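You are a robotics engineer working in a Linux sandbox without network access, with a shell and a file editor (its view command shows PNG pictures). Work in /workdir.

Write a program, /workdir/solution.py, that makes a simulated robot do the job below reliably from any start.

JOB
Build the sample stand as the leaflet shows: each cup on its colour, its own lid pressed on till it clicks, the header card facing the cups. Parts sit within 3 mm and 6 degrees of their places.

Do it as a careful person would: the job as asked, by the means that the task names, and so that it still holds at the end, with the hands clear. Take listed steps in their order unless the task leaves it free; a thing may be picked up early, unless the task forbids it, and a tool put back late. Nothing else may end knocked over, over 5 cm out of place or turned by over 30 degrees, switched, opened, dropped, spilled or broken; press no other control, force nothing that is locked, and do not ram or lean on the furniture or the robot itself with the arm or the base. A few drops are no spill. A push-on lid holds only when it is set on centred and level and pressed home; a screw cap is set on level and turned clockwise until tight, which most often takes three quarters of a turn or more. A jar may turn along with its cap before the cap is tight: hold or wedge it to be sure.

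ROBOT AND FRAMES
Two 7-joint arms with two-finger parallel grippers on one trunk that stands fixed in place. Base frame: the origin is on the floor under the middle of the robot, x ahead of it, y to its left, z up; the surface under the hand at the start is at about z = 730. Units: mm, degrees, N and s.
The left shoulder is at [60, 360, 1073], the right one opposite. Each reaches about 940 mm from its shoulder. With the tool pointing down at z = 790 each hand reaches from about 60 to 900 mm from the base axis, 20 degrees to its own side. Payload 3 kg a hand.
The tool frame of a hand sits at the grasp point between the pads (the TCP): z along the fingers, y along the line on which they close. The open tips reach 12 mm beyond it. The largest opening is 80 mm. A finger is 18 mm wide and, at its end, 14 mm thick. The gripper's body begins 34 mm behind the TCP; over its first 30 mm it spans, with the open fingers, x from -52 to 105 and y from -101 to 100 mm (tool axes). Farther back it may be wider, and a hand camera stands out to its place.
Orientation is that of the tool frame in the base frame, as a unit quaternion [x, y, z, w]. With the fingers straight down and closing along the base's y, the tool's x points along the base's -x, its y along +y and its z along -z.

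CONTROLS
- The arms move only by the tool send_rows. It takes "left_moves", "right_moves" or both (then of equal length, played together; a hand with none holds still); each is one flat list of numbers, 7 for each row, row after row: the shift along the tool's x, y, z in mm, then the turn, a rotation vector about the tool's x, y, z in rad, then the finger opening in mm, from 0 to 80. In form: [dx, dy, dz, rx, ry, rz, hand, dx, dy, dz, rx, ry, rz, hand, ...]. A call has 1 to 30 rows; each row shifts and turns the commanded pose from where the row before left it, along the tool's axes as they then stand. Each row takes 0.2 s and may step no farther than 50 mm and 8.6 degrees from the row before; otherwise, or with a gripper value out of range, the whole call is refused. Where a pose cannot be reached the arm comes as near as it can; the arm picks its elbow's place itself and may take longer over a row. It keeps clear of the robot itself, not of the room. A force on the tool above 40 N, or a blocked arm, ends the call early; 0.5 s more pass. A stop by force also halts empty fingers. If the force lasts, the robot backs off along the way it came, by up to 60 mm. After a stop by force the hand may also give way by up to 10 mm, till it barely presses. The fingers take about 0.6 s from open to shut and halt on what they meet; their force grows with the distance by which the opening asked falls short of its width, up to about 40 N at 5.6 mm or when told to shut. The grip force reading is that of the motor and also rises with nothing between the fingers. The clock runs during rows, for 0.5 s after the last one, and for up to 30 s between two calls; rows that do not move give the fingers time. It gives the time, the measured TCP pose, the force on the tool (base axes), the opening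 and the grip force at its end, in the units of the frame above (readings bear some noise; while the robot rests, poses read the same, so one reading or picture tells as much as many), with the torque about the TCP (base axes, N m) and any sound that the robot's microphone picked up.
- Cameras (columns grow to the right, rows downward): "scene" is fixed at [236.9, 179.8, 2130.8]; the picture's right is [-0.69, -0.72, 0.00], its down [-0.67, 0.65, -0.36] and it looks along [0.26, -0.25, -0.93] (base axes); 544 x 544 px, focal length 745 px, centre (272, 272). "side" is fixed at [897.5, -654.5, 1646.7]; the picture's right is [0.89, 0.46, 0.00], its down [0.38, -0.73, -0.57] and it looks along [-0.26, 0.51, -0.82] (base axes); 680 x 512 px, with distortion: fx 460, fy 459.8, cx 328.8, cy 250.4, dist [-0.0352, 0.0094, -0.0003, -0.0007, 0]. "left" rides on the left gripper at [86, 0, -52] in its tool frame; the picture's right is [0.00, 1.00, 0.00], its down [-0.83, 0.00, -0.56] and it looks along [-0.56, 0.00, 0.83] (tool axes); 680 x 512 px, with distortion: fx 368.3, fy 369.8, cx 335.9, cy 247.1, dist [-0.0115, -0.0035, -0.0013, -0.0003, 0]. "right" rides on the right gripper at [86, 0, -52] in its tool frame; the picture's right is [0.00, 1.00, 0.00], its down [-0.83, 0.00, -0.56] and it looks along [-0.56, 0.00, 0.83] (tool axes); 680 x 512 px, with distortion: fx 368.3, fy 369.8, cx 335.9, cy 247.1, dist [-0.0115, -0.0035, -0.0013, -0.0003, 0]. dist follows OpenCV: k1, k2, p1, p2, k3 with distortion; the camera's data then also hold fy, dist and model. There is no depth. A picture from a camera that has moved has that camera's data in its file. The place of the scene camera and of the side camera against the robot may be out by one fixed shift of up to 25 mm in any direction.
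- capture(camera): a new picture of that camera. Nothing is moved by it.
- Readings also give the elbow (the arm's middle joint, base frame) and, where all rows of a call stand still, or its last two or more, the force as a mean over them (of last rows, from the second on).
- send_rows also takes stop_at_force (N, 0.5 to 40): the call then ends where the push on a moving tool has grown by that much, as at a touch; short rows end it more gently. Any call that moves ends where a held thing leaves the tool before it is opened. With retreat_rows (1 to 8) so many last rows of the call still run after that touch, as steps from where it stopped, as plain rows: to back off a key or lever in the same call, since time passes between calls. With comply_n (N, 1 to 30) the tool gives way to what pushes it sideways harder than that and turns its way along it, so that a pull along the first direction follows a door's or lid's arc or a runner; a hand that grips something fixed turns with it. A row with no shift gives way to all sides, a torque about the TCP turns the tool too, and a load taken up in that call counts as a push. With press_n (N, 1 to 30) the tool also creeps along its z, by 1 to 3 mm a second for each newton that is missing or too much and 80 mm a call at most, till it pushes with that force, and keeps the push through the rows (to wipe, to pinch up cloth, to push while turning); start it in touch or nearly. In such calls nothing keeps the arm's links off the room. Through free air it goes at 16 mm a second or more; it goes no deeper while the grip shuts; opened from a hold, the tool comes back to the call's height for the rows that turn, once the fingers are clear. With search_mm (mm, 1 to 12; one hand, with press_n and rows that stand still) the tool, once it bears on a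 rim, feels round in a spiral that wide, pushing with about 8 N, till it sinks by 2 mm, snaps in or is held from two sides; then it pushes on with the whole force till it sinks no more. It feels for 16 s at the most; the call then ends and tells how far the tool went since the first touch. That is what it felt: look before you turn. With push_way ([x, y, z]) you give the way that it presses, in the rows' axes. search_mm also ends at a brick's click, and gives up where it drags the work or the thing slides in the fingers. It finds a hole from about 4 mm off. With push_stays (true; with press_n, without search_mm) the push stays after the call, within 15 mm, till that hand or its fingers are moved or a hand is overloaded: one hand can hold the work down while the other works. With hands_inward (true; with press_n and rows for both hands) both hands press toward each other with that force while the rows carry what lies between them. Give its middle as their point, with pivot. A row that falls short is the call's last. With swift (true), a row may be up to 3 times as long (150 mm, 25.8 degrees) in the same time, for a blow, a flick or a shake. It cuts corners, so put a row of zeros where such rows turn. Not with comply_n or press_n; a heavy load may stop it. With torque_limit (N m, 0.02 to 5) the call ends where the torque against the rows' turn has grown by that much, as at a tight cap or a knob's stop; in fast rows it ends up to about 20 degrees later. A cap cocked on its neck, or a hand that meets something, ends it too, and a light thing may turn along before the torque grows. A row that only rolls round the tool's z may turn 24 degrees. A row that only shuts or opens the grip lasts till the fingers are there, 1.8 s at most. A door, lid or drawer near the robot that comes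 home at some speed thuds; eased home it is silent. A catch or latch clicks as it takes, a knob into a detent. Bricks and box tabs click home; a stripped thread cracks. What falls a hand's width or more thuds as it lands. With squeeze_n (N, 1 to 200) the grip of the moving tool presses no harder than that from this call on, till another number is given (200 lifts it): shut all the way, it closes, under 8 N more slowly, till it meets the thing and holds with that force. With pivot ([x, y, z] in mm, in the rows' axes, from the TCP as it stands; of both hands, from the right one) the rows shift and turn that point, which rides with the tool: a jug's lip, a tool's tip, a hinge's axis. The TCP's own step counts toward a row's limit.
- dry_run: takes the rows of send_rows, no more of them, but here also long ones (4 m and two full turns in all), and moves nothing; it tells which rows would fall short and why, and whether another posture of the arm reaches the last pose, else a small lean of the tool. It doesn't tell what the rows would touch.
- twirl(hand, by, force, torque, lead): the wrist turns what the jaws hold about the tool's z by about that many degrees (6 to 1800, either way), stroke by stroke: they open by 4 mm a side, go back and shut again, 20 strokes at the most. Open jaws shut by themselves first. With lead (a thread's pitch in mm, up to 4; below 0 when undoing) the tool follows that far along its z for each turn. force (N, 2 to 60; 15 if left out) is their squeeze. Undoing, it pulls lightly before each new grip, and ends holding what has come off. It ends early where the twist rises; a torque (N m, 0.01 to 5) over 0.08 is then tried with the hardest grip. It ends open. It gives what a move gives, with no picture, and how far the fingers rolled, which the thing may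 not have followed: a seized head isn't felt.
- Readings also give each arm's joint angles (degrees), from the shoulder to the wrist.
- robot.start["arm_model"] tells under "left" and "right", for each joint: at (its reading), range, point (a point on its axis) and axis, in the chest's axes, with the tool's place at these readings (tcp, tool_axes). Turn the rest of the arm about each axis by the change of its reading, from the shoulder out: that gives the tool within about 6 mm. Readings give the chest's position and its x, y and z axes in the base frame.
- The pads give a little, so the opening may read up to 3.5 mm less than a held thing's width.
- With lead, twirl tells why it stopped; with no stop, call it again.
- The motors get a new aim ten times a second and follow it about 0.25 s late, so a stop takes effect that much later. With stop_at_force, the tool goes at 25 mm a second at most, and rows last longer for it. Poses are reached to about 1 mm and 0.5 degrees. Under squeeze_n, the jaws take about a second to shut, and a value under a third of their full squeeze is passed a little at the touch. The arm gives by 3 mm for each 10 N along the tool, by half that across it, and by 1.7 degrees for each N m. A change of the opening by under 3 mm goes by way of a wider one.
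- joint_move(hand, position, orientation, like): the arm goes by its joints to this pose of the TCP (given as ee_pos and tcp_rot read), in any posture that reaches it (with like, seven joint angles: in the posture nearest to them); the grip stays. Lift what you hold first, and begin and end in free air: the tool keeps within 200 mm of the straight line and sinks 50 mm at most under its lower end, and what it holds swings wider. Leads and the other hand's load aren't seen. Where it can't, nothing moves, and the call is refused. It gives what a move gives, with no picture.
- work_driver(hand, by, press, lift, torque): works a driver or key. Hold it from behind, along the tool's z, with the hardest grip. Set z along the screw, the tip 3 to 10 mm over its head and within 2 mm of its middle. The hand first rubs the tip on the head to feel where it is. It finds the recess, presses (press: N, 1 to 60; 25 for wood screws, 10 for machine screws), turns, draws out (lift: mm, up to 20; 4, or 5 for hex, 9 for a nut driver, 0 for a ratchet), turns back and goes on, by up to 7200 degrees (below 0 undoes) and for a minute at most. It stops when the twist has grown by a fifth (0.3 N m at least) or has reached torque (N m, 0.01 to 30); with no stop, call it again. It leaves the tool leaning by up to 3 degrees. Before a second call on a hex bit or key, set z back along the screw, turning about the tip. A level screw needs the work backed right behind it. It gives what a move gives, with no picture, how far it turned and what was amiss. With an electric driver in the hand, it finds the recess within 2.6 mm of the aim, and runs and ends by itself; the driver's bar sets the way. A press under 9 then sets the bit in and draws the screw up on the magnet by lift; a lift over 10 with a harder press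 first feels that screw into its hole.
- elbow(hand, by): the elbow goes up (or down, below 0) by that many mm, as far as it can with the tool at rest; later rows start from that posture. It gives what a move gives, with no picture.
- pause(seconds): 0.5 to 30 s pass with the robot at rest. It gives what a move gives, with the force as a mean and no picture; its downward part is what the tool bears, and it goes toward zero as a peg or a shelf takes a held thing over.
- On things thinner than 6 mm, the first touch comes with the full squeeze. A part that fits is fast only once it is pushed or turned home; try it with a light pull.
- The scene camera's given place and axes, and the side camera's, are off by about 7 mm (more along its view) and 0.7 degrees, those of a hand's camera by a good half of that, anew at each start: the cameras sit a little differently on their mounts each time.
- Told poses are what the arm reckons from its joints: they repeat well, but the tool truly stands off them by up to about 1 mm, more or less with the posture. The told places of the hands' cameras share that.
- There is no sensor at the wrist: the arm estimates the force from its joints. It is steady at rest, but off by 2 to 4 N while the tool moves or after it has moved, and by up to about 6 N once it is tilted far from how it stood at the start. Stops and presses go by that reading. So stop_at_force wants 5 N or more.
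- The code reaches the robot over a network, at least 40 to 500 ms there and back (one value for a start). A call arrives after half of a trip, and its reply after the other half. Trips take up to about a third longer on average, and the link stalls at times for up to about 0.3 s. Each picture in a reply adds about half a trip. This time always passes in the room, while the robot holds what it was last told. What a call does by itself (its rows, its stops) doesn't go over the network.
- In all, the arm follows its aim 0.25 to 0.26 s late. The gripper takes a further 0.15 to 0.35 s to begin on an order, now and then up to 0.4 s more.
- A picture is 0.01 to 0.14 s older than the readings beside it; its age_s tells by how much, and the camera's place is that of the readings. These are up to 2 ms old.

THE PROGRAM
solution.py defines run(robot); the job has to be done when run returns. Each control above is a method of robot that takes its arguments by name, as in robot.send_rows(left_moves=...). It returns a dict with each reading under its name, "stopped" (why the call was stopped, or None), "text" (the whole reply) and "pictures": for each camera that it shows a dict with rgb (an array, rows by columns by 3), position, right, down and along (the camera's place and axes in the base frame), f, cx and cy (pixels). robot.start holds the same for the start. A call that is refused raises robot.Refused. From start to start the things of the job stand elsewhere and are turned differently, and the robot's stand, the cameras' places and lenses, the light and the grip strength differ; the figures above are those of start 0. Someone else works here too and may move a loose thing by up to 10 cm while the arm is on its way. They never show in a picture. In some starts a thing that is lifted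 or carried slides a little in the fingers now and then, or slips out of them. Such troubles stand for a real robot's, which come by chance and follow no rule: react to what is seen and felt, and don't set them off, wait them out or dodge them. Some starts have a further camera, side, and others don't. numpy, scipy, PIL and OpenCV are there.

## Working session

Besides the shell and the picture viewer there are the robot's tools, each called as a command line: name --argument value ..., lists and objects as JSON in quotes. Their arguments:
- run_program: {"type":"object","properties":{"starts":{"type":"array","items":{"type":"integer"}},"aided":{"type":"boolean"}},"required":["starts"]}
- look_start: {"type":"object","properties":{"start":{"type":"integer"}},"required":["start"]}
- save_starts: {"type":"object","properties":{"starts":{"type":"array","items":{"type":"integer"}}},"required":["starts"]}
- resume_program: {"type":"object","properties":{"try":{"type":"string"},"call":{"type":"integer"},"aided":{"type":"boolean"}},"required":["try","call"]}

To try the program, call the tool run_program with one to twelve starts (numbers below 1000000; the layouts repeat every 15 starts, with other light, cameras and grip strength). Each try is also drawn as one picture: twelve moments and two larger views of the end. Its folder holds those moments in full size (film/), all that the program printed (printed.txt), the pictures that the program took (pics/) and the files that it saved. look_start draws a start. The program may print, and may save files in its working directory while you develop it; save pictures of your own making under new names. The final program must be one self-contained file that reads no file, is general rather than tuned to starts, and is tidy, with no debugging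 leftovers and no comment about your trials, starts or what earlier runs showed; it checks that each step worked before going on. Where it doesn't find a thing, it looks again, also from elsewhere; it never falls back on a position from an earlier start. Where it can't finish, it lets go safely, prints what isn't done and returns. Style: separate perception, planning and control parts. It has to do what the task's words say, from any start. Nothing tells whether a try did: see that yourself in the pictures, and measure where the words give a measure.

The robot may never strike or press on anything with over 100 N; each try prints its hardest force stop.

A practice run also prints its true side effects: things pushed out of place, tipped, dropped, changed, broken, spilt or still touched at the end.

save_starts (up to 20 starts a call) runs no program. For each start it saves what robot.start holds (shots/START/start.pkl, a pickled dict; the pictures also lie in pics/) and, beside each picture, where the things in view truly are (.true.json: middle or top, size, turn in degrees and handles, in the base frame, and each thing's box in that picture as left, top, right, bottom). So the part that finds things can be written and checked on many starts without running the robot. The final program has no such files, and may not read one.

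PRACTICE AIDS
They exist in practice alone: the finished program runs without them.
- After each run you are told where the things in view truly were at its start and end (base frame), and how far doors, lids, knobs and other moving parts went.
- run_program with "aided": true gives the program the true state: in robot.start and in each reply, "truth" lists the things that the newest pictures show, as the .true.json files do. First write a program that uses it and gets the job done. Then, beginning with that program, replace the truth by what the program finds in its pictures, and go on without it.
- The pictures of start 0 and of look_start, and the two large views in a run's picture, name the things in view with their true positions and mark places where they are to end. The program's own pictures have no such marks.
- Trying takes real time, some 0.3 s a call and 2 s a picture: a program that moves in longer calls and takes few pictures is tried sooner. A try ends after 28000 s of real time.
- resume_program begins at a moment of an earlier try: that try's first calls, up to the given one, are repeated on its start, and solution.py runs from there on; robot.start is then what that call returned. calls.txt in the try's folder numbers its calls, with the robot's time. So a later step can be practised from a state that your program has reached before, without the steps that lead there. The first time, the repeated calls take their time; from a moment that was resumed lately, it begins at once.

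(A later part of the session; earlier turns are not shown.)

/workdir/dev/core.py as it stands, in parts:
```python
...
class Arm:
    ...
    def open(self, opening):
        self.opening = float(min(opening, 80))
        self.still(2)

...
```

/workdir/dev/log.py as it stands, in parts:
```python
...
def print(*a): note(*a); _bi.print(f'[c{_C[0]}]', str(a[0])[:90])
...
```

run_program --starts '[45,46,47,48,49,50,51,52,53,54,55,56]'

```text
start 45: the program ran to its end; ended at 753 s after 493 calls; force stops 0; side effects: none; picture: runs/045_start45/film.png
truly, at the start (base frame, mm): sample stand base middle [596.0, -132.0, 741.0], turned -89.0 degrees; holed shelf middle [711.0, -126.0, 734.0], turned -90.0 degrees; wooden upright middle [776.0, 225.0, 758.0], turned -90.0 degrees; dark cross peg middle [715.0, -371.0, 734.0], turned 46.0 degrees; wooden upright middle [775.0, -176.0, 758.0], turned 3.0 degrees; dark cross peg middle [820.0, -379.0, 734.0], turned 66.0 degrees; header card middle [932.0, -378.0, 793.0], turned -103.0 degrees; yellow sample cup middle [669.0, 212.0, 751.0], turned 154.0 degrees; green sample cup middle [393.0, -62.0, 753.0], turned 42.0 degrees; red sample cup middle [411.0, 181.0, 755.0], turned 42.0 degrees; blue sample cup middle [506.0, 122.0, 758.0], turned 125.0 degrees; black sample cup middle [651.0, 117.0, 762.0], turned -179.0 degrees; yellow cup lid middle [433.0, -273.0, 737.0], turned 142.0 degrees; green cup lid middle [637.0, -462.0, 737.0], turned -15.0 degrees; red cup lid middle [483.0, -136.0, 737.0], turned -143.0 degrees; blue cup lid middle [719.0, -505.0, 737.0], turned -113.0 degrees
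truly, at the end (base frame, mm): sample stand base middle [596.0, -132.0, 741.0], turned -89.0 degrees; holed shelf middle [589.0, -133.0, 772.0], turned -89.0 degrees; wooden upright middle [585.0, 43.0, 768.0], turned 91.0 degrees; dark cross peg middle [594.0, -309.0, 781.0], turned 92.0 degrees; wooden upright middle [592.0, -309.0, 768.0], turned 91.0 degrees; dark cross peg middle [585.0, 43.0, 781.0], turned -89.0 degrees; header card middle [630.0, -132.0, 797.0], turned -89.0 degrees; yellow sample cup middle [587.0, -1.0, 773.0], turned 126.0 degrees; green sample cup middle [588.0, -59.0, 775.0], turned 29.0 degrees; red sample cup middle [589.0, -121.0, 777.0], turned -17.0 degrees; blue sample cup middle [590.0, -188.0, 780.0], turned 97.0 degrees; black sample cup middle [591.0, -258.0, 784.0], turned 30.0 degrees; yellow cup lid middle [587.0, -1.0, 797.0], turned 145.0 degrees; green cup lid middle [588.0, -59.0, 802.0], turned 4.0 degrees; red cup lid middle [589.0, -121.0, 805.0], turned -96.0 degrees; blue cup lid middle [590.0, -188.0, 811.0], turned -81.0 degrees
The stand is built.

start 46: the program ran to its end; ended at 2127 s after 1166 calls; force stops 0; side effects: none; picture: runs/045_start46/film.png
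truly, at the start (base frame, mm): sample stand base middle [589.0, 65.0, 741.0], turned -90.0 degrees; holed shelf middle [686.0, 112.0, 734.0], turned -91.0 degrees; wooden upright middle [752.0, 365.0, 758.0], turned 84.0 degrees; dark cross peg middle [509.0, 130.0, 734.0], turned -22.0 degrees; wooden upright middle [762.0, 246.0, 758.0], turned -129.0 degrees; dark cross peg middle [699.0, -128.0, 734.0], turned -42.0 degrees; header card middle [777.0, -165.0, 793.0], turned -65.0 degrees; yellow sample cup middle [609.0, 384.0, 751.0], turned 52.0 degrees; green sample cup middle [469.0, 312.0, 753.0], turned -171.0 degrees; red sample cup middle [853.0, 389.0, 755.0], turned -37.0 degrees; blue sample cup middle [633.0, 499.0, 758.0], turned -6.0 degrees; black sample cup middle [354.0, 184.0, 762.0], turned -29.0 degrees; yellow cup lid middle [457.0, 40.0, 737.0], turned 128.0 degrees; green cup lid middle [885.0, -328.0, 737.0], turned 149.0 degrees; red cup lid middle [481.0, -199.0, 737.0], turned -158.0 degrees; blue cup lid middle [501.0, -339.0, 737.0], turned 143.0 degrees
truly, at the end (base frame, mm): sample stand base middle [589.0, 65.0, 741.0], turned -90.0 degrees; holed shelf middle [582.0, 65.0, 772.0], turned -90.0 degrees; wooden upright middle [582.0, -111.0, 768.0], turned 90.0 degrees; dark cross peg middle [583.0, 241.0, 781.0], turned -91.0 degrees; wooden upright middle [582.0, 241.0, 768.0], turned -90.0 degrees; dark cross peg middle [581.0, -110.0, 781.0], turned 90.0 degrees; header card middle [645.0, 70.0, 773.0], turned -88.0 degrees; yellow sample cup middle [582.0, 197.0, 773.0], turned 21.0 degrees; green sample cup middle [582.0, 139.0, 775.0], turned 157.0 degrees; red sample cup middle [581.0, 77.0, 777.0], turned -51.0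 degrees; blue sample cup middle [582.0, 10.0, 780.0], turned -20.0 degrees; black sample cup middle [582.0, -60.0, 784.0], turned 76.0 degrees; yellow cup lid middle [582.0, 197.0, 797.0], turned 65.0 degrees; green cup lid middle [582.0, 139.0, 802.0], turned -117.0 degrees; red cup lid middle [581.0, 77.0, 805.0], turned -83.0 degrees; blue cup lid middle [582.0, 10.0, 811.0], turned 174.0 degrees
Trouble: the black cup is not in the fingers as it was taken.
Trouble: the card is not in the fingers as it was taken.
Trouble: the card is not to be seen.
Trouble: the card is not to be seen.
Trouble: the card is not to be seen.
Trouble: the card is not to be seen.
Trouble: the card is not to be seen.
Not in place: card.

start 47: the program ran to its end; ended at 1580 s after 902 calls; force stops 0; side effects: none; picture: runs/045_start47/film.png
truly, at the start (base frame, mm): sample stand base middle [589.0, 65.0, 741.0], turned -90.0 degrees; holed shelf middle [697.0, 74.0, 734.0], turned -93.0 degrees; wooden upright middle [469.0, 208.0, 758.0], turned 114.0 degrees; dark cross peg middle [419.0, 80.0, 734.0], turned -69.0 degrees; wooden upright middle [756.0, 309.0, 758.0], turned 41.0 degrees; dark cross peg middle [516.0, -223.0, 734.0], turned -82.0 degrees; header card middle [816.0, -211.0, 793.0], turned -101.0 degrees; yellow sample cup middle [370.0, 185.0, 751.0], turned -3.0 degrees; green sample cup middle [679.0, 475.0, 753.0], turned -168.0 degrees; red sample cup middle [477.0, 428.0, 755.0], turned -26.0 degrees; blue sample cup middle [659.0, 347.0, 758.0], turned -58.0 degrees; black sample cup middle [853.0, 412.0, 762.0], turned 28.0 degrees; yellow cup lid middle [757.0, -310.0, 737.0], turned -84.0 degrees; green cup lid middle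 [602.0, -290.0, 737.0], turned -21.0 degrees; red cup lid middle [671.0, -193.0, 737.0], turned 73.0 degrees; blue cup lid middle [363.0, -53.0, 737.0], turned 76.0 degrees
truly, at the end (base frame, mm): sample stand base middle [589.0, 65.0, 741.0], turned -90.0 degrees; holed shelf middle [582.0, 65.0, 772.0], turned -90.0 degrees; wooden upright middle [582.0, 241.0, 768.0], turned 90.0 degrees; dark cross peg middle [582.0, 241.0, 781.0], turned 90.0 degrees; wooden upright middle [582.0, -110.0, 768.0], turned -90.0 degrees; dark cross peg middle [581.0, -110.0, 781.0], turned 90.0 degrees; header card middle [623.0, 64.0, 797.0], turned -90.0 degrees; yellow sample cup middle [582.0, 197.0, 773.0], turned 28.0 degrees; green sample cup middle [582.0, 139.0, 775.0], turned 163.0 degrees; red sample cup middle [583.0, 76.0, 777.0], turned -83.0 degrees; blue sample cup middle [582.0, 10.0, 780.0], turned -136.0 degrees; black sample cup middle [582.0, -60.0, 784.0], turned 28.0 degrees; yellow cup lid middle [582.0, 197.0, 797.0], turned 7.0 degrees; green cup lid middle [582.0, 139.0, 802.0], turned 40.0 degrees; red cup lid middle [583.0, 76.0, 805.0], turned 104.0 degrees; blue cup lid middle [582.0, 10.0, 811.0], turned 91.0 degrees
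Trouble: the blue cup has not stayed in its place.
Trouble: the blue cup is not to be seen.
Trouble: the black cup is not where it was.
The stand is built.

start 48: the program ran to its end; ended at 1024 s after 613 calls; force stops 0; side effects: none; picture: runs/045_start48/film.png
truly, at the start (base frame, mm): sample stand base middle [452.0, -13.0, 741.0], turned 38.0 degrees; holed shelf middle [712.0, -85.0, 734.0], turned -90.0 degrees; wooden upright middle [572.0, 215.0, 758.0], turned 72.0 degrees; dark cross peg middle [650.0, -224.0, 734.0], turned -164.0 degrees; wooden upright middle [778.0, 227.0, 758.0], turned -130.0 degrees; dark cross peg middle [695.0, -332.0, 734.0], turned 6.0 degrees; header card middle [879.0, -358.0, 793.0], turned -120.0 degrees; yellow sample cup middle [866.0, 247.0, 751.0], turned 37.0 degrees; green sample cup middle [695.0, 166.0, 753.0], turned -137.0 degrees; red sample cup middle [788.0, 79.0, 755.0], turned -168.0 degrees; blue sample cup middle [661.0, 270.0, 758.0], turned 51.0 degrees; black sample cup middle [480.0, 228.0, 762.0], turned 129.0 degrees; yellow cup lid middle [454.0, -283.0, 737.0], turned 89.0 degrees; green cup lid middle [665.0, -462.0, 737.0], turned 79.0 degrees; red cup lid middle [512.0, -460.0, 737.0], turned 46.0 degrees; blue cup lid middle [767.0, -335.0, 737.0], turned -66.0 degrees
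truly, at the end (base frame, mm): sample stand base middle [452.0, -13.0, 741.0], turned 38.0 degrees; holed shelf middle [456.0, -18.0, 772.0], turned 38.0 degrees; wooden upright middle [318.0, -127.0, 768.0], turned -142.0 degrees; dark cross peg middle [319.0, -128.0, 781.0], turned -142.0 degrees; wooden upright middle [594.0, 91.0, 768.0], turned -141.0 degrees; dark cross peg middle [594.0, 91.0, 781.0], turned 38.0 degrees; header card middle [431.0, 14.0, 797.0], turned 38.0 degrees; yellow sample cup middle [353.0, -101.0, 773.0], turned 1.0 degrees; green sample cup middle [399.0, -64.0, 775.0], turned -142.0 degrees; red sample cup middle [447.0, -25.0, 777.0], turned -160.0 degrees; blue sample cup middle [500.0, 16.0, 780.0], turned -151.0 degrees; black sample cup middle [554.0, 60.0, 784.0], turned -44.0 degrees; yellow cup lid middle [353.0, -101.0, 797.0], turned 100.0 degrees; green cup lid middle [399.0, -64.0, 802.0], turned 177.0 degrees; red cup lid middle [447.0, -25.0, 805.0], turned 56.0 degrees; blue cup lid middle [500.0, 16.0, 811.0], turned 138.0 degrees
Trouble: the card has not stayed in its place.
The stand is built.

start 49: the program ran to its end; ended at 1334 s after 831 calls; force stops 1, the hardest at 40 N; side effects: none; picture: runs/045_start49/film.png
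truly, at the start (base frame, mm): sample stand base middle [554.0, -31.0, 741.0], turned -77.0 degrees; holed shelf middle [694.0, -24.0, 734.0], turned -89.0 degrees; wooden upright middle [775.0, 190.0, 758.0], turned 165.0 degrees; dark cross peg middle [924.0, -240.0, 734.0], turned -70.0 degrees; wooden upright middle [769.0, 56.0, 758.0], turned -55.0 degrees; dark cross peg middle [915.0, -295.0, 734.0], turned 114.0 degrees; header card middle [834.0, -326.0, 793.0], turned -99.0 degrees; yellow sample cup middle [659.0, 331.0, 751.0], turned -125.0 degrees; green sample cup middle [507.0, 230.0, 753.0], turned 137.0 degrees; red sample cup middle [773.0, 330.0, 755.0], turned -23.0 degrees; blue sample cup middle [657.0, 254.0, 758.0], turned -7.0 degrees; black sample cup middle [376.0, 185.0, 762.0], turned -126.0 degrees; yellow cup lid middle [519.0, -290.0, 737.0], turned -89.0 degrees; green cup lid middle [585.0, -410.0, 737.0], turned -19.0 degrees; red cup lid middle [618.0, -302.0, 737.0], turned 36.0 degrees; blue cup lid middle [790.0, -86.0, 737.0], turned -1.0 degrees
truly, at the end (base frame, mm): sample stand base middle [554.0, -31.0, 741.0], turned -77.0 degrees; holed shelf middle [547.0, -32.0, 772.0], turned -77.0 degrees; wooden upright middle [508.0, 140.0, 768.0], turned 103.0 degrees; dark cross peg middle [583.0, -205.0, 781.0], turned 103.0 degrees; wooden upright middle [585.0, -204.0, 768.0], turned 103.0 degrees; dark cross peg middle [506.0, 139.0, 781.0], turned -77.0 degrees; header card middle [587.0, -24.0, 797.0], turned -77.0 degrees; yellow sample cup middle [517.0, 97.0, 773.0], turned -144.0 degrees; green sample cup middle [530.0, 40.0, 775.0], turned 165.0 degrees; red sample cup middle [544.0, -22.0, 777.0], turned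 -56.0 degrees; blue sample cup middle [559.0, -87.0, 780.0], turned -26.0 degrees; black sample cup middle [574.0, -154.0, 784.0], turned -96.0 degrees; yellow cup lid middle [517.0, 97.0, 797.0], turned -18.0 degrees; green cup lid middle [530.0, 40.0, 802.0], turned 145.0 degrees; red cup lid middle [544.0, -22.0, 805.0], turned 4.0 degrees; blue cup lid middle [559.0, -87.0, 811.0], turned 19.0 degrees
Trouble: the right arm was stopped in row 2 (right hand): the arm was blocked (forearm on something outside); the commanded pose is now the measured one.
Trouble: the black cup is not in the fingers as it was taken.
Trouble: the yellow lid is not where it was.
The stand is built.

start 50: the program ran to its end; ended at 1068 s after 632 calls; force stops 1, the hardest at 40 N; side effects: none; picture: runs/045_start50/film.png
truly, at the start (base frame, mm): sample stand base middle [603.0, 19.0, 741.0], turned -91.0 degrees; holed shelf middle [705.0, 13.0, 734.0], turned -89.0 degrees; wooden upright middle [775.0, 345.0, 758.0], turned 107.0 degrees; dark cross peg middle [794.0, -192.0, 734.0], turned 18.0 degrees; wooden upright middle [787.0, 21.0, 758.0], turned 45.0 degrees; dark cross peg middle [654.0, -387.0, 734.0], turned 118.0 degrees; header card middle [875.0, -288.0, 793.0], turned -85.0 degrees; yellow sample cup middle [585.0, 323.0, 751.0], turned -81.0 degrees; green sample cup middle [480.0, 307.0, 753.0], turned -15.0 degrees; red sample cup middle [856.0, 362.0, 755.0], turned -179.0 degrees; blue sample cup middle [666.0, 352.0, 758.0], turned 110.0 degrees; black sample cup middle [504.0, 162.0, 762.0], turned -11.0 degrees; yellow cup lid middle [493.0, -217.0, 737.0], turned -29.0 degrees; green cup lid middle [466.0, -320.0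, 737.0], turned -105.0 degrees; red cup lid middle [651.0, -228.0, 737.0], turned 86.0 degrees; blue cup lid middle [748.0, -305.0, 737.0], turned -146.0 degrees
truly, at the end (base frame, mm): sample stand base middle [603.0, 19.0, 741.0], turned -91.0 degrees; holed shelf middle [597.0, 21.0, 772.0], turned -91.0 degrees; wooden upright middle [594.0, -156.0, 768.0], turned 89.0 degrees; dark cross peg middle [595.0, -156.0, 781.0], turned 89.0 degrees; wooden upright middle [599.0, 196.0, 768.0], turned -91.0 degrees; dark cross peg middle [600.0, 196.0, 781.0], turned -90.0 degrees; header card middle [637.0, 18.0, 797.0], turned -91.0 degrees; yellow sample cup middle [599.0, 153.0, 773.0], turned -52.0 degrees; green sample cup middle [598.0, 95.0, 775.0], turned 0.0 degrees; red sample cup middle [597.0, 31.0, 777.0], turned -180.0 degrees; blue sample cup middle [596.0, -35.0, 780.0], turned 51.0 degrees; black sample cup middle [595.0, -104.0, 784.0], turned -57.0 degrees; yellow cup lid middle [599.0, 153.0, 797.0], turned 30.0 degrees; green cup lid middle [598.0, 95.0, 802.0], turned -16.0 degrees; red cup lid middle [597.0, 31.0, 805.0], turned -4.0 degrees; blue cup lid middle [596.0, -35.0, 811.0], turned -177.0 degrees
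Trouble: the fingers missed the peg.
The stand is built.

start 51: the program ran to its end; ended at 920 s after 589 calls; force stops 0; side effects: none; picture: runs/045_start51/film.png
truly, at the start (base frame, mm): sample stand base middle [586.0, -40.0, 741.0], turned -91.0 degrees; holed shelf middle [712.0, -35.0, 734.0], turned -90.0 degrees; wooden upright middle [703.0, 219.0, 758.0], turned -178.0 degrees; dark cross peg middle [928.0, -304.0, 734.0], turned -31.0 degrees; wooden upright middle [776.0, 47.0, 758.0], turned 177.0 degrees; dark cross peg middle [681.0, -385.0, 734.0], turned 124.0 degrees; header card middle [829.0, -329.0, 793.0], turned -81.0 degrees; yellow sample cup middle [796.0, 199.0, 751.0], turned 168.0 degrees; green sample cup middle [643.0, 223.0, 753.0], turned 88.0 degrees; red sample cup middle [664.0, 333.0, 755.0], turned -150.0 degrees; blue sample cup middle [424.0, 168.0, 758.0], turned 15.0 degrees; black sample cup middle [549.0, 277.0, 762.0], turned 77.0 degrees; yellow cup lid middle [455.0, 0.0, 737.0], turned -48.0 degrees; green cup lid middle [633.0, -306.0, 737.0], turned -91.0 degrees; red cup lid middle [789.0, -39.0, 737.0], turned -168.0 degrees; blue cup lid middle [533.0, -310.0, 737.0], turned -109.0 degrees
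truly, at the end (base frame, mm): sample stand base middle [586.0, -40.0, 741.0], turned -91.0 degrees; holed shelf middle [579.0, -39.0, 772.0], turned -91.0 degrees; wooden upright middle [577.0, -215.0, 768.0], turned 89.0 degrees; dark cross peg middle [581.0, 137.0, 781.0], turned -91.0 degrees; wooden upright middle [581.0, 137.0, 768.0], turned 89.0 degrees; dark cross peg middle [577.0, -215.0, 781.0], turned -91.0 degrees; header card middle [620.0, -40.0, 797.0], turned -91.0 degrees; yellow sample cup middle [581.0, 93.0, 773.0], turned 107.0 degrees; green sample cup middle [580.0, 35.0, 775.0], turned 73.0 degrees; red sample cup middle [580.0, -28.0, 777.0], turned 119.0 degrees; blue sample cup middle [579.0, -94.0, 780.0], turned 15.0 degrees; black sample cup middle [578.0, -163.0, 784.0], turned 76.0 degrees; yellow cup lid middle [581.0, 93.0, 797.0], turned -94.0 degrees; green cup lid middle [580.0, 35.0, 802.0], turned -108.0 degrees; red cup lid middle [580.0, -28.0, 805.0], turned -130.0 degrees; blue cup lid middle [579.0, -94.0, 811.0], turned -125.0 degrees
Trouble: the red lid is not where it was.
The stand is built.

start 52: the program ran to its end; ended at 1462 s after 724 calls; force stops 0; side effects: none; picture: runs/045_start52/film.png
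truly, at the start (base frame, mm): sample stand base middle [493.0, 10.0, 741.0], turned 94.0 degrees; holed shelf middle [712.0, 65.0, 734.0], turned -90.0 degrees; wooden upright middle [785.0, 124.0, 758.0], turned -97.0 degrees; dark cross peg middle [913.0, -151.0, 734.0], turned 39.0 degrees; wooden upright middle [681.0, 302.0, 758.0], turned 117.0 degrees; dark cross peg middle [659.0, -83.0, 734.0], turned -2.0 degrees; header card middle [833.0, -168.0, 793.0], turned -80.0 degrees; yellow sample cup middle [789.0, 298.0, 751.0], turned -36.0 degrees; green sample cup middle [473.0, 335.0, 753.0], turned 88.0 degrees; red sample cup middle [776.0, 394.0, 755.0], turned 33.0 degrees; blue sample cup middle [394.0, 431.0, 758.0], turned -97.0 degrees; black sample cup middle [627.0, 380.0, 762.0], turned 109.0 degrees; yellow cup lid middle [433.0, -366.0, 737.0], turned -44.0 degrees; green cup lid middle [372.0, -133.0, 737.0], turned 19.0 degrees; red cup lid middle [720.0, -194.0, 737.0], turned -85.0 degrees; blue cup lid middle [607.0, 140.0, 737.0], turned -66.0 degrees
truly, at the end (base frame, mm): sample stand base middle [493.0, 10.0, 741.0], turned 94.0 degrees; holed shelf middle [500.0, 10.0, 772.0], turned 94.0 degrees; wooden upright middle [512.0, -165.0, 768.0], turned -86.0 degrees; dark cross peg middle [488.0, 186.0, 781.0], turned 94.0 degrees; wooden upright middle [488.0, 186.0, 768.0], turned 94.0 degrees; dark cross peg middle [512.0, -165.0, 781.0], turned 94.0 degrees; header card middle [459.0, 7.0, 797.0], turned 94.0 degrees; yellow sample cup middle [509.0, -122.0, 773.0], turned -78.0 degrees; green sample cup middle [505.0, -64.0, 775.0], turned 48.0 degrees; red sample cup middle [500.0, -1.0, 777.0], turned 37.0 degrees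; blue sample cup middle [496.0, 64.0, 780.0], turned 146.0 degrees; black sample cup middle [492.0, 134.0, 784.0], turned 80.0 degrees; yellow cup lid middle [509.0, -122.0, 797.0], turned -13.0 degrees; green cup lid middle [505.0, -64.0, 802.0], turned 36.0 degrees; red cup lid middle [500.0, -1.0, 805.0], turned -64.0 degrees; blue cup lid middle [496.0, 64.0, 811.0], turned -16.0 degrees
Trouble: the green cup is not in the fingers as it was taken.
Trouble: the blue cup is not in the fingers as it was taken.
The stand is built.

start 53: the program ran to its end; ended at 1002 s after 576 calls; force stops 0; side effects: none; picture: runs/045_start53/film.png
truly, at the start (base frame, mm): sample stand base middle [589.0, 15.0, 741.0], turned -90.0 degrees; holed shelf middle [703.0, -22.0, 734.0], turned -90.0 degrees; wooden upright middle [781.0, 161.0, 758.0], turned -78.0 degrees; dark cross peg middle [782.0, 91.0, 734.0], turned -96.0 degrees; wooden upright middle [658.0, 368.0, 758.0], turned 100.0 degrees; dark cross peg middle [778.0, -195.0, 734.0], turned 178.0 degrees; header card middle [881.0, -260.0, 793.0], turned -85.0 degrees; yellow sample cup middle [645.0, 269.0, 751.0], turned -175.0 degrees; green sample cup middle [431.0, -6.0, 753.0], turned 155.0 degrees; red sample cup middle [863.0, 346.0, 755.0], turned -24.0 degrees; blue sample cup middle [462.0, 263.0, 758.0], turned -75.0 degrees; black sample cup middle [545.0, 422.0, 762.0], turned -43.0 degrees; yellow cup lid middle [459.0, -281.0, 737.0], turned -125.0 degrees; green cup lid middle [747.0, -324.0, 737.0], turned 67.0 degrees; red cup lid middle [428.0, -196.0, 737.0], turned -117.0 degrees; blue cup lid middle [630.0, -346.0, 737.0], turned 89.0 degrees
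truly, at the end (base frame, mm): sample stand base middle [589.0, 15.0, 741.0], turned -90.0 degrees; holed shelf middle [583.0, 15.0, 772.0], turned -90.0 degrees; wooden upright middle [582.0, 192.0, 768.0], turned -90.0 degrees; dark cross peg middle [581.0, 192.0, 781.0], turned 90.0 degrees; wooden upright middle [582.0, -161.0, 768.0], turned 90.0 degrees; dark cross peg middle [582.0, -160.0, 781.0], turned -90.0 degrees; header card middle [623.0, 16.0, 797.0], turned -90.0 degrees; yellow sample cup middle [583.0, 147.0, 773.0], turned -165.0 degrees; green sample cup middle [583.0, 89.0, 775.0], turned -175.0 degrees; red sample cup middle [583.0, 26.0, 777.0], turned -42.0 degrees; blue sample cup middle [583.0, -40.0, 780.0], turned -60.0 degrees; black sample cup middle [583.0, -110.0, 784.0], turned -106.0 degrees; yellow cup lid middle [583.0, 147.0, 797.0], turned -82.0 degrees; green cup lid middle [583.0, 89.0, 802.0], turned 51.0 degrees; red cup lid middle [583.0, 26.0, 805.0], turned -101.0 degrees; blue cup lid middle [583.0, -40.0, 811.0], turned 92.0 degrees
Trouble: the red cup is not where it was.
The stand is built.

start 54: the program ran to its end; ended at 1280 s after 731 calls; force stops 0; side effects: none; picture: runs/045_start54/film.png
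truly, at the start (base frame, mm): sample stand base middle [612.0, 61.0, 741.0], turned -92.0 degrees; holed shelf middle [712.0, 65.0, 734.0], turned -90.0 degrees; wooden upright middle [780.0, 113.0, 758.0], turned -146.0 degrees; dark cross peg middle [726.0, -176.0, 734.0], turned -179.0 degrees; wooden upright middle [507.0, 161.0, 758.0], turned 85.0 degrees; dark cross peg middle [501.0, -48.0, 734.0], turned -118.0 degrees; header card middle [842.0, -241.0, 793.0], turned -88.0 degrees; yellow sample cup middle [803.0, 436.0, 751.0], turned -156.0 degrees; green sample cup middle [500.0, 275.0, 753.0], turned 36.0 degrees; red sample cup middle [787.0, 329.0, 755.0], turned -24.0 degrees; blue sample cup middle [599.0, 397.0, 758.0], turned -74.0 degrees; black sample cup middle [695.0, 333.0, 762.0], turned 125.0 degrees; yellow cup lid middle [474.0, -139.0, 737.0], turned 72.0 degrees; green cup lid middle [489.0, -276.0, 737.0], turned -99.0 degrees; red cup lid middle [633.0, -203.0, 737.0], turned 83.0 degrees; blue cup lid middle [737.0, -265.0, 737.0], turned 53.0 degrees
truly, at the end (base frame, mm): sample stand base middle [613.0, 61.0, 741.0], turned -92.0 degrees; holed shelf middle [606.0, 62.0, 772.0], turned -92.0 degrees; wooden upright middle [613.0, 238.0, 768.0], turned 88.0 degrees; dark cross peg middle [612.0, 238.0, 781.0], turned 88.0 degrees; wooden upright middle [598.0, -114.0, 768.0], turned -92.0 degrees; dark cross peg middle [598.0, -114.0, 781.0], turned 88.0 degrees; header card middle [646.0, 60.0, 797.0], turned -92.0 degrees; yellow sample cup middle [612.0, 194.0, 773.0], turned -160.0 degrees; green sample cup middle [609.0, 136.0, 775.0], turned 20.0 degrees; red sample cup middle [606.0, 74.0, 777.0], turned -76.0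 degrees; blue sample cup middle [604.0, 7.0, 780.0], turned -108.0 degrees; black sample cup middle [601.0, -62.0, 784.0], turned 152.0 degrees; yellow cup lid middle [612.0, 194.0, 797.0], turned 111.0 degrees; green cup lid middle [609.0, 136.0, 802.0], turned -10.0 degrees; red cup lid middle [606.0, 74.0, 805.0], turned 63.0 degrees; blue cup lid middle [604.0, 7.0, 811.0], turned 153.0 degrees
Trouble: the yellow lid is not in the fingers as it was taken.
Trouble: the yellow lid is not in the fingers as it was taken.
Trouble: the fingers missed the black lid.
The stand is built.

start 55: the program ran to its end; ended at 1064 s after 648 calls; force stops 0; side effects: none; picture: runs/045_start55/film.png
truly, at the start (base frame, mm): sample stand base middle [503.0, 31.0, 741.0], turned 99.0 degrees; holed shelf middle [661.0, 22.0, 734.0], turned -90.0 degrees; wooden upright middle [671.0, 348.0, 758.0], turned -161.0 degrees; dark cross peg middle [765.0, 143.0, 734.0], turned -83.0 degrees; wooden upright middle [770.0, -107.0, 758.0], turned 2.0 degrees; dark cross peg middle [571.0, -206.0, 734.0], turned -105.0 degrees; header card middle [868.0, -230.0, 793.0], turned -88.0 degrees; yellow sample cup middle [709.0, 428.0, 751.0], turned 56.0 degrees; green sample cup middle [593.0, 421.0, 753.0], turned -105.0 degrees; red sample cup middle [763.0, 296.0, 755.0], turned -167.0 degrees; blue sample cup middle [845.0, 445.0, 758.0], turned -100.0 degrees; black sample cup middle [596.0, 305.0, 762.0], turned -6.0 degrees; yellow cup lid middle [399.0, -222.0, 737.0], turned -90.0 degrees; green cup lid middle [586.0, -305.0, 737.0], turned 70.0 degrees; red cup lid middle [757.0, -280.0, 737.0], turned 106.0 degrees; blue cup lid middle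 [770.0, -197.0, 737.0], turned 89.0 degrees
truly, at the end (base frame, mm): sample stand base middle [503.0, 31.0, 741.0], turned 99.0 degrees; holed shelf middle [510.0, 31.0, 772.0], turned 99.0 degrees; wooden upright middle [482.0, 205.0, 768.0], turned 99.0 degrees; dark cross peg middle [482.0, 205.0, 781.0], turned -81.0 degrees; wooden upright middle [537.0, -142.0, 768.0], turned 99.0 degrees; dark cross peg middle [537.0, -142.0, 781.0], turned -81.0 degrees; header card middle [469.0, 25.0, 797.0], turned 99.0 degrees; yellow sample cup middle [531.0, -100.0, 773.0], turned 20.0 degrees; green sample cup middle [522.0, -42.0, 775.0], turned -170.0 degrees; red sample cup middle [512.0, 20.0, 777.0], turned 156.0 degrees; blue sample cup middle [502.0, 86.0, 780.0], turned -151.0 degrees; black sample cup middle [491.0, 154.0, 784.0], turned -40.0 degrees; yellow cup lid middle [531.0, -100.0, 797.0], turned -83.0 degrees; green cup lid middle [522.0, -42.0, 802.0], turned -145.0 degrees; red cup lid middle [512.0, 20.0, 805.0], turned 176.0 degrees; blue cup lid middle [502.0, 86.0, 811.0], turned -170.0 degrees
Trouble: the shelf is not in the fingers as it was taken.
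Trouble: the red cup is not in the fingers as it was taken.
The stand is built.

start 56: the program ran to its end; ended at 1041 s after 639 calls; force stops 0; side effects: none; picture: runs/045_start56/film.png
truly, at the start (base frame, mm): sample stand base middle [462.0, 64.0, 741.0], turned 48.0 degrees; holed shelf middle [704.0, -11.0, 734.0], turned -96.0 degrees; wooden upright middle [723.0, 282.0, 758.0], turned -8.0 degrees; dark cross peg middle [771.0, 244.0, 734.0], turned 15.0 degrees; wooden upright middle [789.0, 115.0, 758.0], turned -178.0 degrees; dark cross peg middle [887.0, -270.0, 734.0], turned 133.0 degrees; header card middle [820.0, -321.0, 793.0], turned -90.0 degrees; yellow sample cup middle [505.0, 291.0, 751.0], turned 22.0 degrees; green sample cup middle [403.0, 308.0, 753.0], turned 68.0 degrees; red sample cup middle [811.0, 331.0, 755.0], turned 83.0 degrees; blue sample cup middle [701.0, 380.0, 758.0], turned -89.0 degrees; black sample cup middle [594.0, 300.0, 762.0], turned 47.0 degrees; yellow cup lid middle [655.0, -307.0, 737.0], turned 100.0 degrees; green cup lid middle [568.0, -241.0, 737.0], turned 37.0 degrees; red cup lid middle [685.0, -377.0, 737.0], turned 85.0 degrees; blue cup lid middle [385.0, -270.0, 737.0], turned 149.0 degrees
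truly, at the end (base frame, mm): sample stand base middle [462.0, 64.0, 741.0], turned 48.0 degrees; holed shelf middle [467.0, 59.0, 772.0], turned 48.0 degrees; wooden upright middle [350.0, -72.0, 768.0], turned -132.0 degrees; dark cross peg middle [349.0, -72.0, 781.0], turned 48.0 degrees; wooden upright middle [585.0, 190.0, 768.0], turned -132.0 degrees; dark cross peg middle [585.0, 191.0, 781.0], turned -132.0 degrees; header card middle [437.0, 87.0, 797.0], turned 48.0 degrees; yellow sample cup middle [379.0, -39.0, 773.0], turned -79.0 degrees; green sample cup middle [418.0, 4.0, 775.0], turned 30.0 degrees; red sample cup middle [461.0, 51.0, 777.0], turned -4.0 degrees; blue sample cup middle [504.0, 100.0, 780.0], turned -115.0 degrees; black sample cup middle [551.0, 152.0, 784.0], turned 67.0 degrees; yellow cup lid middle [379.0, -39.0, 797.0], turned 134.0 degrees; green cup lid middle [418.0, 4.0, 802.0], turned -155.0 degrees; red cup lid middle [461.0, 51.0, 805.0], turned 180.0 degrees; blue cup lid middle [504.0, 100.0, 811.0], turned 20.0 degrees
The stand is built.
```

View /workdir/runs/045_start46/film.png

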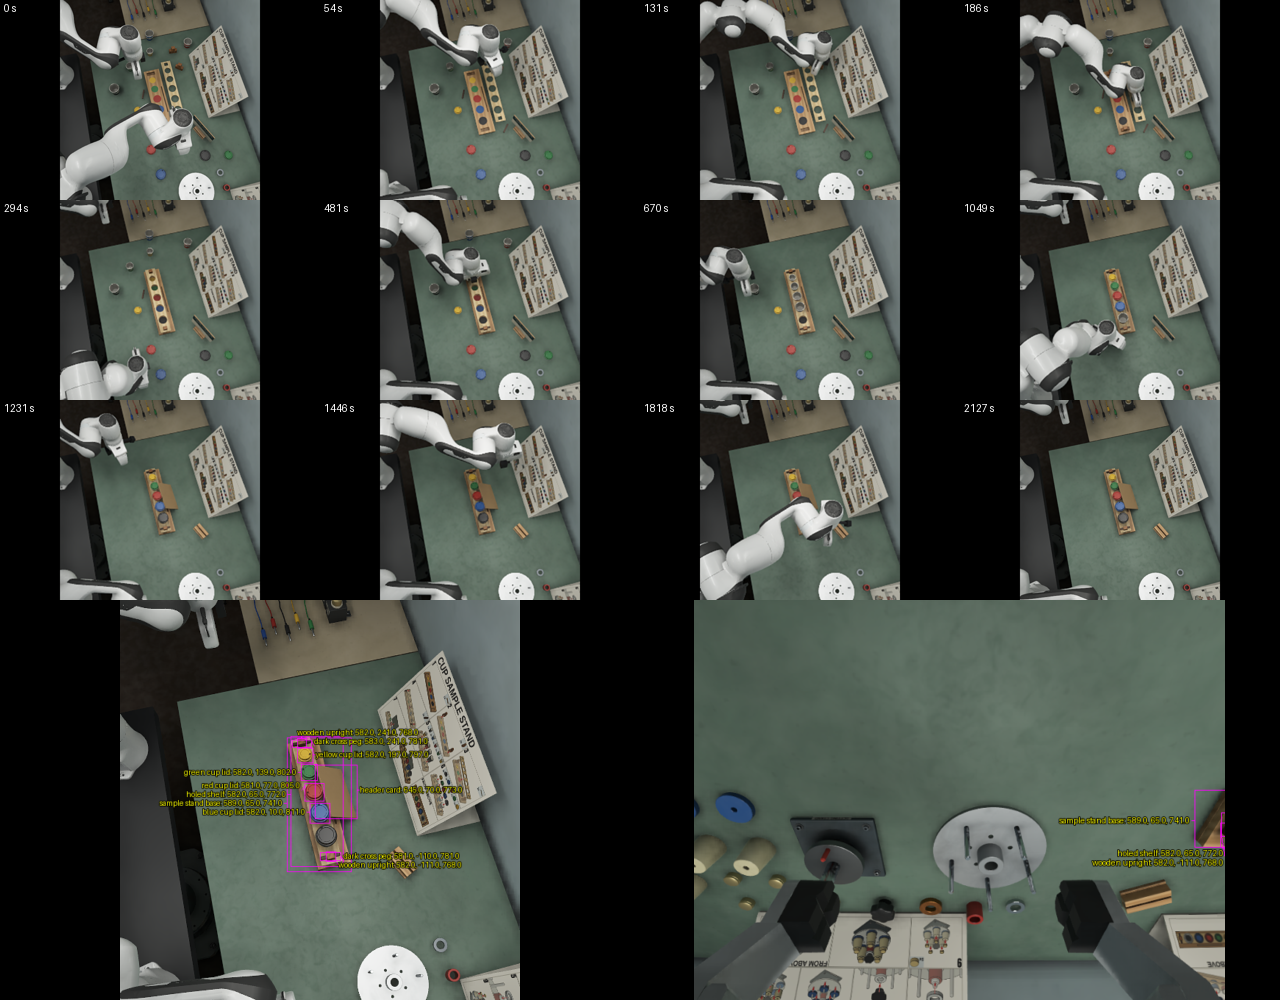

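```bash
cd /workdir; ls runs/045_start46 runs/045_start46/pics | head -20; ls runs/045_start46/pics | wc -l; head -c 1500 runs/045_start46/calls.txt; cat dev/log.py; cat dev/view.py
```

```text
runs/045_start46:
calls.txt
film
film.png
pics
printed.txt
solution.py

runs/045_start46/pics:
000_left.json
000_left.png
000_right.json
000_right.png
000_scene.json
000_scene.png
000_side.json
000_side.png
011_left.json
011_left.png
014_left.json
590
1 1.1 s send_rows
2 1.2 s dry_run
3 4.1 s send_rows
4 5.1 s send_rows
5 5.3 s dry_run
6 8.7 s send_rows
7 8.9 s dry_run
8 10.7 s send_rows
9 10.8 s capture
10 11.1 s dry_run
11 13.9 s send_rows
12 14.1 s capture
13 14.3 s dry_run
14 16.5 s send_rows
15 16.6 s capture
16 16.9 s dry_run
17 19.7 s send_rows
18 19.9 s capture
19 20.1 s dry_run
20 23.6 s send_rows
21 23.7 s capture
22 23.9 s dry_run
23 26.8 s send_rows
24 26.9 s capture
25 27.2 s dry_run
26 30.6 s send_rows
27 30.7 s capture
28 53.6 s dry_run
29 59.5 s send_rows
30 59.6 s dry_run
31 61.4 s send_rows
32 61.6 s capture
33 61.8 s dry_run
34 64.6 s send_rows
35 64.8 s capture
36 65.0 s dry_run
37 67.2 s send_rows
38 67.4 s capture
39 67.6 s dry_run
40 70.4 s send_rows
41 70.6 s capture
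42 70.8 s dry_run
43 74.2 s send_rows
44 74.4 s capture
45 74.6 s dry_run
46 77.4 s send_rows
47 77.5 s capture
48 77.8 s dry_run
49 81.2 s send_rows
50 81.3 s capture
51 111.5 s dry_run
52 117.4 s send_rows
53 117.5 s dry_run
54 117.7 s dry_run
55 122.3 s send_rows
56 122.5 s capture
57 123.7 s send_rows
58 124.7 s send_rows
59 127.5 s send_rows
60 129.0 s send_rows
61 130.4 s pause
62 131.4 s send_rows
63 131.6 s capture
64 132.0 s dry_run
65 135.2 s send_rows
66 135.3 s capture
67 135.7 s dry_run
68 138.3 s send_rows
69 138.4 s capture
70 139.8 s send_rows
71 140.9 s send_rows
72 142.9 s send_rows
73 143.0 s capture
74 144.6 s send_rows
75 145.8 s send_rows
76 146.8 s send_rows
77 147.0 s capture
78 147.5 s dry_run
79 147.6 s dry_run

# ---- development only ----
import pickle as _pk, time as _time
np.set_printoptions(precision=2, suppress=True, linewidth=200)
_T0 = _time.time(); _N = [0]; _C = [0]
import builtins as _bi
_LOG = open('log.txt', 'w')
def note(*a): _bi.print(f'[c{_C[0]} p{_N[0]} {_time.time()-_T0:.0f}s]', *a, flush=True, file=_LOG)
def print(*a): note(*a); _bi.print(f'[c{_C[0]}]', str(a[0])[:90])
def _wrap(cls, name, after):
    old = getattr(cls, name) if isinstance(cls, type) else cls[name]
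    def new(*a, **k):
        r = old(*a, **k); after(r, *a, **k); return r
    setattr(cls, name, new) if isinstance(cls, type) else cls.__setitem__(name, new)
def _call(r, self, control, **k):
    _C[0] += 1
    extra = [l for l in r['text'].split('\n') if l and not l.startswith(('left_', 'right_', 'time_s', 'chest')) and 'joints allow' not in l and not l.startswith(('stops so far', 'hardest press'))]
    extra = [l.replace("the force on the tool changed by as much as was asked; the commanded pose now lies on the row's line, as far along as the tool got", 'touch') for l in extra]
    if control != 'capture' and extra and extra != ['every row is in reach']: note(' ', control, {a: b for a, b in k.items() if 'moves' not in a and a != 'push_way'}, ' | '.join(extra)[:260])
_wrap(Link, 'call', _call)
def _look(p, self):
    _N[0] += 1
    _pk.dump(dict(rgb=cv2.imencode('.png', p.rgb)[1], told=p.told, tool=p.tool, opening=p.opening, side=self.side, corr=self.camera.correction, tint=self.camera.table_tint, focal=p.focal, centre=p.centre, dist=p.distortion), open(f'p{_N[0]}.pkl', 'wb'))
_wrap(Arm, 'look', _look)
_B = []
_wrap(Workbench, '__init__', lambda r, self, *a: _B.append(self))
def _dump(tag, thing, start, fit):
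    _pk.dump(dict(kind=thing.kind, colour=thing.colour, start=start, pose=fit.pose, members=[(k, c, t.seat) for t in _B[0].things if t.seat is not None for k, c in [(t.kind, t.colour)]] if thing.kind == 'stand' else None), open(f'f{_N[0]}_{tag}_{thing.kind}.pkl', 'wb'))
    note(' ', tag, thing, f'agree {fit.agreement:.2f}/{fit.points}', 'moved', untwist(inverse(start) @ fit.pose) if tag != 'hand' else untwist(fit.pose @ inverse(start)))
_wrap(globals(), 'confirm', lambda r, thing, pose, *a, **k: thing.kind == 'stand' or _dump('see', thing, pose, r))
_F = []
_wrap(globals(), 'fit_in_hand', lambda r, shape, held, *a, **k: _F.append((held, r)))
_oldsee = Workbench.see_hold
def _see(self, *a, **k):
    hold = self.hold
    try: return _oldsee(self, *a, **k)
    finally:
        if _F: _dump('hand', hold.thing, *_F.pop()); note('    width', hold.arm.width)
Workbench.see_hold = _see
_wrap(globals(), 'misfit', lambda r, thing, pose, goal: note('  misfit', thing, round(r, 2), untwist(inverse(goal) @ pose)))
_wrap(globals(), 'find', lambda r, thing, *a: note('  find', thing, round(r[0], 2), None if r[1] is None else (r[1][:3, 3].round(1), round(yaw_of(r[1]), 1))))
_wrap(Arm, 'press', lambda r, self, way, force, *a, **k: note('  press', force, r, self.pose[:3, 3], 'F', self.force, 'w', self.width))
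_wrap(Arm, 'settle', lambda r, self, goal, *a, **k: note('  settle', untwist(inverse(goal) @ self.pose)))
_wrap(Arm, 'feel', lambda r, self, goal, *a, **k: note('  feel short', round(r, 2), 'F', self.force))
_wrap(Arm, 'reaches', lambda r, self, *a: r or note('  NOT REACHED', self.side, self.read('joint angles')))
_wrap(Arm, 'swing', lambda r, self, *a: note('  SWING', r, self.side, self.read('joint angles')))
_wrap(globals(), 'follow', lambda r, thing, *a: _dump('follow', thing, thing.pose, r))
_wrap(Workbench, 'back_out', lambda r, self: note('  BACK OUT', self.hold.thing))
_wrap(Assembly, 'press_home', lambda r, self, lid, arm: note('  PRESSED HOME', lid))
_wrap(Arm, 'shut', lambda r, self, *f: note('  shut', self.width, self.read('finger_force')))
_oldtake = Workbench.take
def _take(self, thing, pick):
    note('TAKE', thing, pick.side, 'cost', round(pick.cost, 1), 'at', pick.tool[:3, 3].round(), 'lean', round(180 - tilt_of(pick.tool)), 'roll', round(roll(pick.side, pick.tool)), 'w', pick.grip.width, round(pick.opening), 'rough' if pick.grip.rough else '', 'TIP' if pick.second is not None else '', self.arms[pick.side].read('joint angles'))
    return _oldtake(self, thing, pick)
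Workbench.take = _take
_wrap(Assembly, 'check_seated', lambda r, self, *a: save_state(self, str(_C[0])))
_wrap(Workbench, 'lift', lambda r, self: note('  lifted', self.hold.thing, self.hold.arm.width, self.hold.arm.read('finger_force')))
_wrap(Workbench, 'survey', lambda r, self: save_state(self, str(_C[0])))
def save_state(b, name):
    _pk.dump(dict(level=b.level, home=b.card_home, dragged=b.dragged, poses=[(t.pose, t.seat) for t in b.things], tried=[(t.tried_seat, t.way_out) for t in b.things], heights=b.planner.surroundings.heights, cams={s: (a.camera.correction, a.camera.table_tint, a.camera.told_mount, a.opening) for s, a in b.arms.items()}), open(f'state_{name}.pkl', 'wb'))
    note('STATE', name)
def load_state(b, blob):
    S = _pk.loads(blob); b.level = S['level']; b.card_home = S['home']; b.dragged = S.get('dragged', False)
    for t, (p, s) in zip(b.things, S['poses']): t.pose, t.seat = p, s
    for s, a in b.arms.items():
        a.camera.correction, a.camera.table_tint, m, a.opening = S['cams'][s]; a.camera.mounts = [untwist(m)] * 7
    U = Surroundings.__new__(Surroundings); U.origin = np.array([200.0, -760.0, b.level]); U.heights = S['heights']
    U.room = 8 * (ndimage.distance_transform_edt(~(8 * np.arange(42) < U.heights[..., None])) - 0.5)
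    b.planner = Planner(b.things, U, b.level, b.failed_picks)
_oldplay = Arm.play
def _play(self, rows, **k):
    try: return _oldplay(self, rows, **k)
    except Slip:
        h = _B[0].hold
        note('SLIP', h and h.thing, 'at', h and h.pose[:3, 3].round(), 'base frame', h and (inverse(_B[0].base.pose) @ h.pose)[:3, 3].round(), 'w', self.width); raise
Arm.play = _play
_wrap(Workbench, 'still_held', lambda r, self: note('  still held', r))
_wrap(Search, 'find', lambda r, self: note('  SEARCH', self.thing, round(r[0], 2), None if r[1] is None else (apply(r[1], self.thing.centre).round(1), round(tilt_of(r[1]), 1))))
from data import *
import sys
def loadpic(run,n):
    d=pickle.load(open(f'/workdir/runs/{run}/p{n}.pkl','rb'))
    cam=Camera(); cam.correction=d['corr']; cam.table_tint=d['tint']
    T=d['told']; data=dict(position=T[:3,3],right=T[:3,0],down=T[:3,1],along=T[:3,2],f=d['focal'][0],fy=d['focal'][1],cx=d['centre'][0]+.4,cy=d['centre'][1]+.4,dist=d['dist'],rgb=cv2.imdecode(d['rgb'],1))
    p=Picture(data,cam,d['tool'],d['opening']); p.side=d['side']; return p
def shape_of(k,c): return globals()[k+'_shape'](*([c] if c else []))
def fits(run,n,p):
    out=[]
    for f in sorted(glob.glob(f'/workdir/runs/{run}/f{n}_*.pkl')):
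        d=pickle.load(open(f,'rb')); out.append((Group([(base_shape(),np.eye(4))]+[(shape_of(k,c),q) for k,c,q in d['members']]) if d['kind']=='stand' else shape_of(d['kind'],d['colour']),p.hand@d['pose'] if '_hand_' in f else d['pose']))
    return out
def show(run,n,scale=1):
    p=loadpic(run,n); F=fits(run,n,p)
    im=overlay(p,[(s,q,[o for o in F if o[0] is not s]) for s,q in F],2)
    im=cv2.resize(im,None,fx=scale/2,fy=scale/2,interpolation=cv2.INTER_AREA); cv2.putText(im,str(n),(5,22),0,.7,(255,255,0),2); return im
if __name__=='__main__':
    ns=sys.argv[2:]; mosaic([show(sys.argv[1],int(n),1.5 if len(ns)==1 else 1 if len(ns)<5 else .7) for n in ns],1 if len(ns)==1 else 2 if len(ns)<5 else 3,'/tmp/v.png')
```

```bash
cd /workdir; awk '$2>1090 && $2<1235' runs/045_start46/calls.txt | tr '\n' ';' | sed 's/ s / /g; s/send_rows/R/g; s/dry_run/D/g; s/capture/CAP/g'; echo; ls runs/045_start46/pics/*.png | sed 's/.*\///' | sort -n | tr '\n' ' ' | tail -c 2600
```

```text
652 1092.2 R;653 1092.4 CAP;654 1092.7 D;655 1095.4 R;656 1095.5 CAP;657 1097.9 R;658 1099.3 R;659 1100.8 R;660 1102.2 R;661 1103.4 R;662 1104.9 R;663 1105.0 D;664 1109.8 R;665 1110.2 D;666 1117.2 R;667 1118.0 R;668 1118.2 CAP;669 1118.4 D;670 1121.8 R;671 1122.0 CAP;672 1122.2 D;673 1126.8 R;674 1127.0 CAP;675 1127.2 D;676 1131.5 R;677 1131.7 D;678 1137.3 R;679 1137.5 CAP;680 1137.9 D;681 1142.9 R;682 1143.0 D;683 1144.8 R;684 1145.0 CAP;685 1145.2 D;686 1148.0 R;687 1148.2 CAP;688 1148.4 D;689 1150.6 R;690 1150.8 CAP;691 1151.0 D;692 1153.8 R;693 1154.0 CAP;694 1154.2 D;695 1157.6 R;696 1157.8 CAP;697 1158.0 D;698 1160.9 R;699 1161.1 CAP;700 1161.3 D;701 1164.7 R;702 1164.9 CAP;703 1165.1 D;704 1170.9 R;705 1171.1 D;706 1172.9 R;707 1173.0 CAP;708 1173.2 D;709 1176.1 R;710 1176.2 CAP;711 1176.5 D;712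 1178.7 R;713 1178.8 CAP;714 1179.1 D;715 1181.9 R;716 1182.1 CAP;717 1182.3 D;718 1185.7 R;719 1185.8 CAP;720 1186.1 D;721 1188.9 R;722 1189.1 CAP;723 1189.3 D;724 1192.7 R;725 1192.8 CAP;726 1218.8 D;727 1224.7 R;728 1224.8 D;729 1230.8 R;730 1231.0 CAP;731 1231.2 D;732 1233.4 R;733 1233.6 CAP;734 1233.8 D;
t.png 471_right.png 474_right.png 477_right.png 480_right.png 483_right.png 490_left.png 497_left.png 500_left.png 503_left.png 507_left.png 512_left.png 516_left.png 523_left.png 526_left.png 538_left.png 547_right.png 554_right.png 557_right.png 560_right.png 569_right.png 575_right.png 578_right.png 581_right.png 585_right.png 592_right.png 596_right.png 600_right.png 608_right.png 612_right.png 619_right.png 622_right.png 625_right.png 632_right.png 637_right.png 644_right.png 647_right.png 650_right.png 657_right.png 661_right.png 668_right.png 672_right.png 675_right.png 687_right.png 691_right.png 698_right.png 701_right.png 704_right.png 717_left.png 720_left.png 723_left.png 728_right.png 733_left.png 736_left.png 739_left.png 742_left.png 745_left.png 748_left.png 752_left.png 757_right.png 760_right.png 763_right.png 766_right.png 769_right.png 772_right.png 775_right.png 781_left.png 784_left.png 787_left.png 790_left.png 793_left.png 798_right.png 801_right.png 804_right.png 807_right.png 810_right.png 819_left.png 822_left.png 825_left.png 830_right.png 836_left.png 839_left.png 842_left.png 845_left.png 848_left.png 851_left.png 854_left.png 860_right.png 863_right.png 866_right.png 869_right.png 872_right.png 875_right.png 878_right.png 883_left.png 886_left.png 889_left.png 892_left.png 896_left.png 901_right.png 904_right.png 907_right.png 910_right.png 913_right.png 921_left.png 924_left.png 928_left.png 933_right.png 939_left.png 942_left.png 945_left.png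 948_left.png 951_left.png 954_left.png 957_left.png 962_right.png 965_right.png 968_right.png 971_right.png 974_right.png 977_right.png 980_right.png 986_left.png 989_left.png 992_left.png 995_left.png 998_left.png 1003_right.png 1006_right.png 1009_right.png 1012_right.png 1015_right.png 1024_left.png 1027_left.png 1030_left.png 1035_right.png 1041_left.png 1044_left.png 1047_left.png 1050_left.png 1053_left.png 1056_left.png 1059_left.png 1064_right.png 1067_right.png 1070_right.png 1073_right.png 1076_right.png 1079_right.png 1082_right.png 1088_left.png 1091_left.png 1094_left.png 1097_left.png 1100_left.png 1105_right.png 1108_right.png 1111_right.png 1114_right.png 1117_right.png 1126_left.png 1129_left.png 1132_left.png 1137_right.png 1143_left.png 1146_left.png 1149_left.png 1152_left.png 1155_left.png 1158_left.png 1161_left.png 1166_right.png 1169_right.png 1172_right.png 1175_right.png 1178_right.png 1181_right.png 1184_right.png 1190_left.png 1193_left.png 1196_left.png 1199_left.png 1202_left.png 1207_right.png 1210_right.png 1213_right.png 1216_right.png 1222_right.png 
```

```bash
cd /workdir; cat runs/045_start46/pics/657_right.json | head -c 700; echo; python3 - <<'EOF'
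import glob,re,os
caps=[l.split() for l in open('runs/045_start46/calls.txt') if 'capture' in l]
pics=sorted((int(os.path.basename(p).split('_')[0]),p) for p in glob.glob('runs/045_start46/pics/*.png'))
pics=[p for p in pics if p[0]>0]
print(len(caps),len(pics))
for c,p in zip(caps,pics):
    if 1000<float(c[1])<1140: print(c[0],c[1],os.path.basename(p[1]))
EOF
```

```text
{"position": [624.3, -63.3, 920.4], "right": [-0.8657, -0.5006, 0.0004], "down": [-0.4142, 0.7167, 0.5611], "along": [-0.2811, 0.4855, -0.8278], "f": 368.3, "cx": 335.9, "cy": 247.1, "fy": 369.8, "dist": [-0.0115, -0.0035, -0.0013, -0.0003, 0], "model": "radial", "age_s": 0.02}
291 291
590 1000.8 637_right.png
597 1009.3 644_right.png
600 1015.3 647_right.png
603 1018.3 650_right.png
610 1028.8 657_right.png
614 1036.0 661_right.png
621 1044.4 668_right.png
624 1049.5 672_right.png
627 1053.7 675_right.png
639 1071.0 687_right.png
643 1078.3 691_right.png
650 1088.3 698_right.png
653 1092.4 701_right.png
656 1095.5 704_right.png
668 1118.2 717_left.png
671 1122.0 720_left.png
674 1127.0 723_left.png
679 1137.5 728_right.png
```

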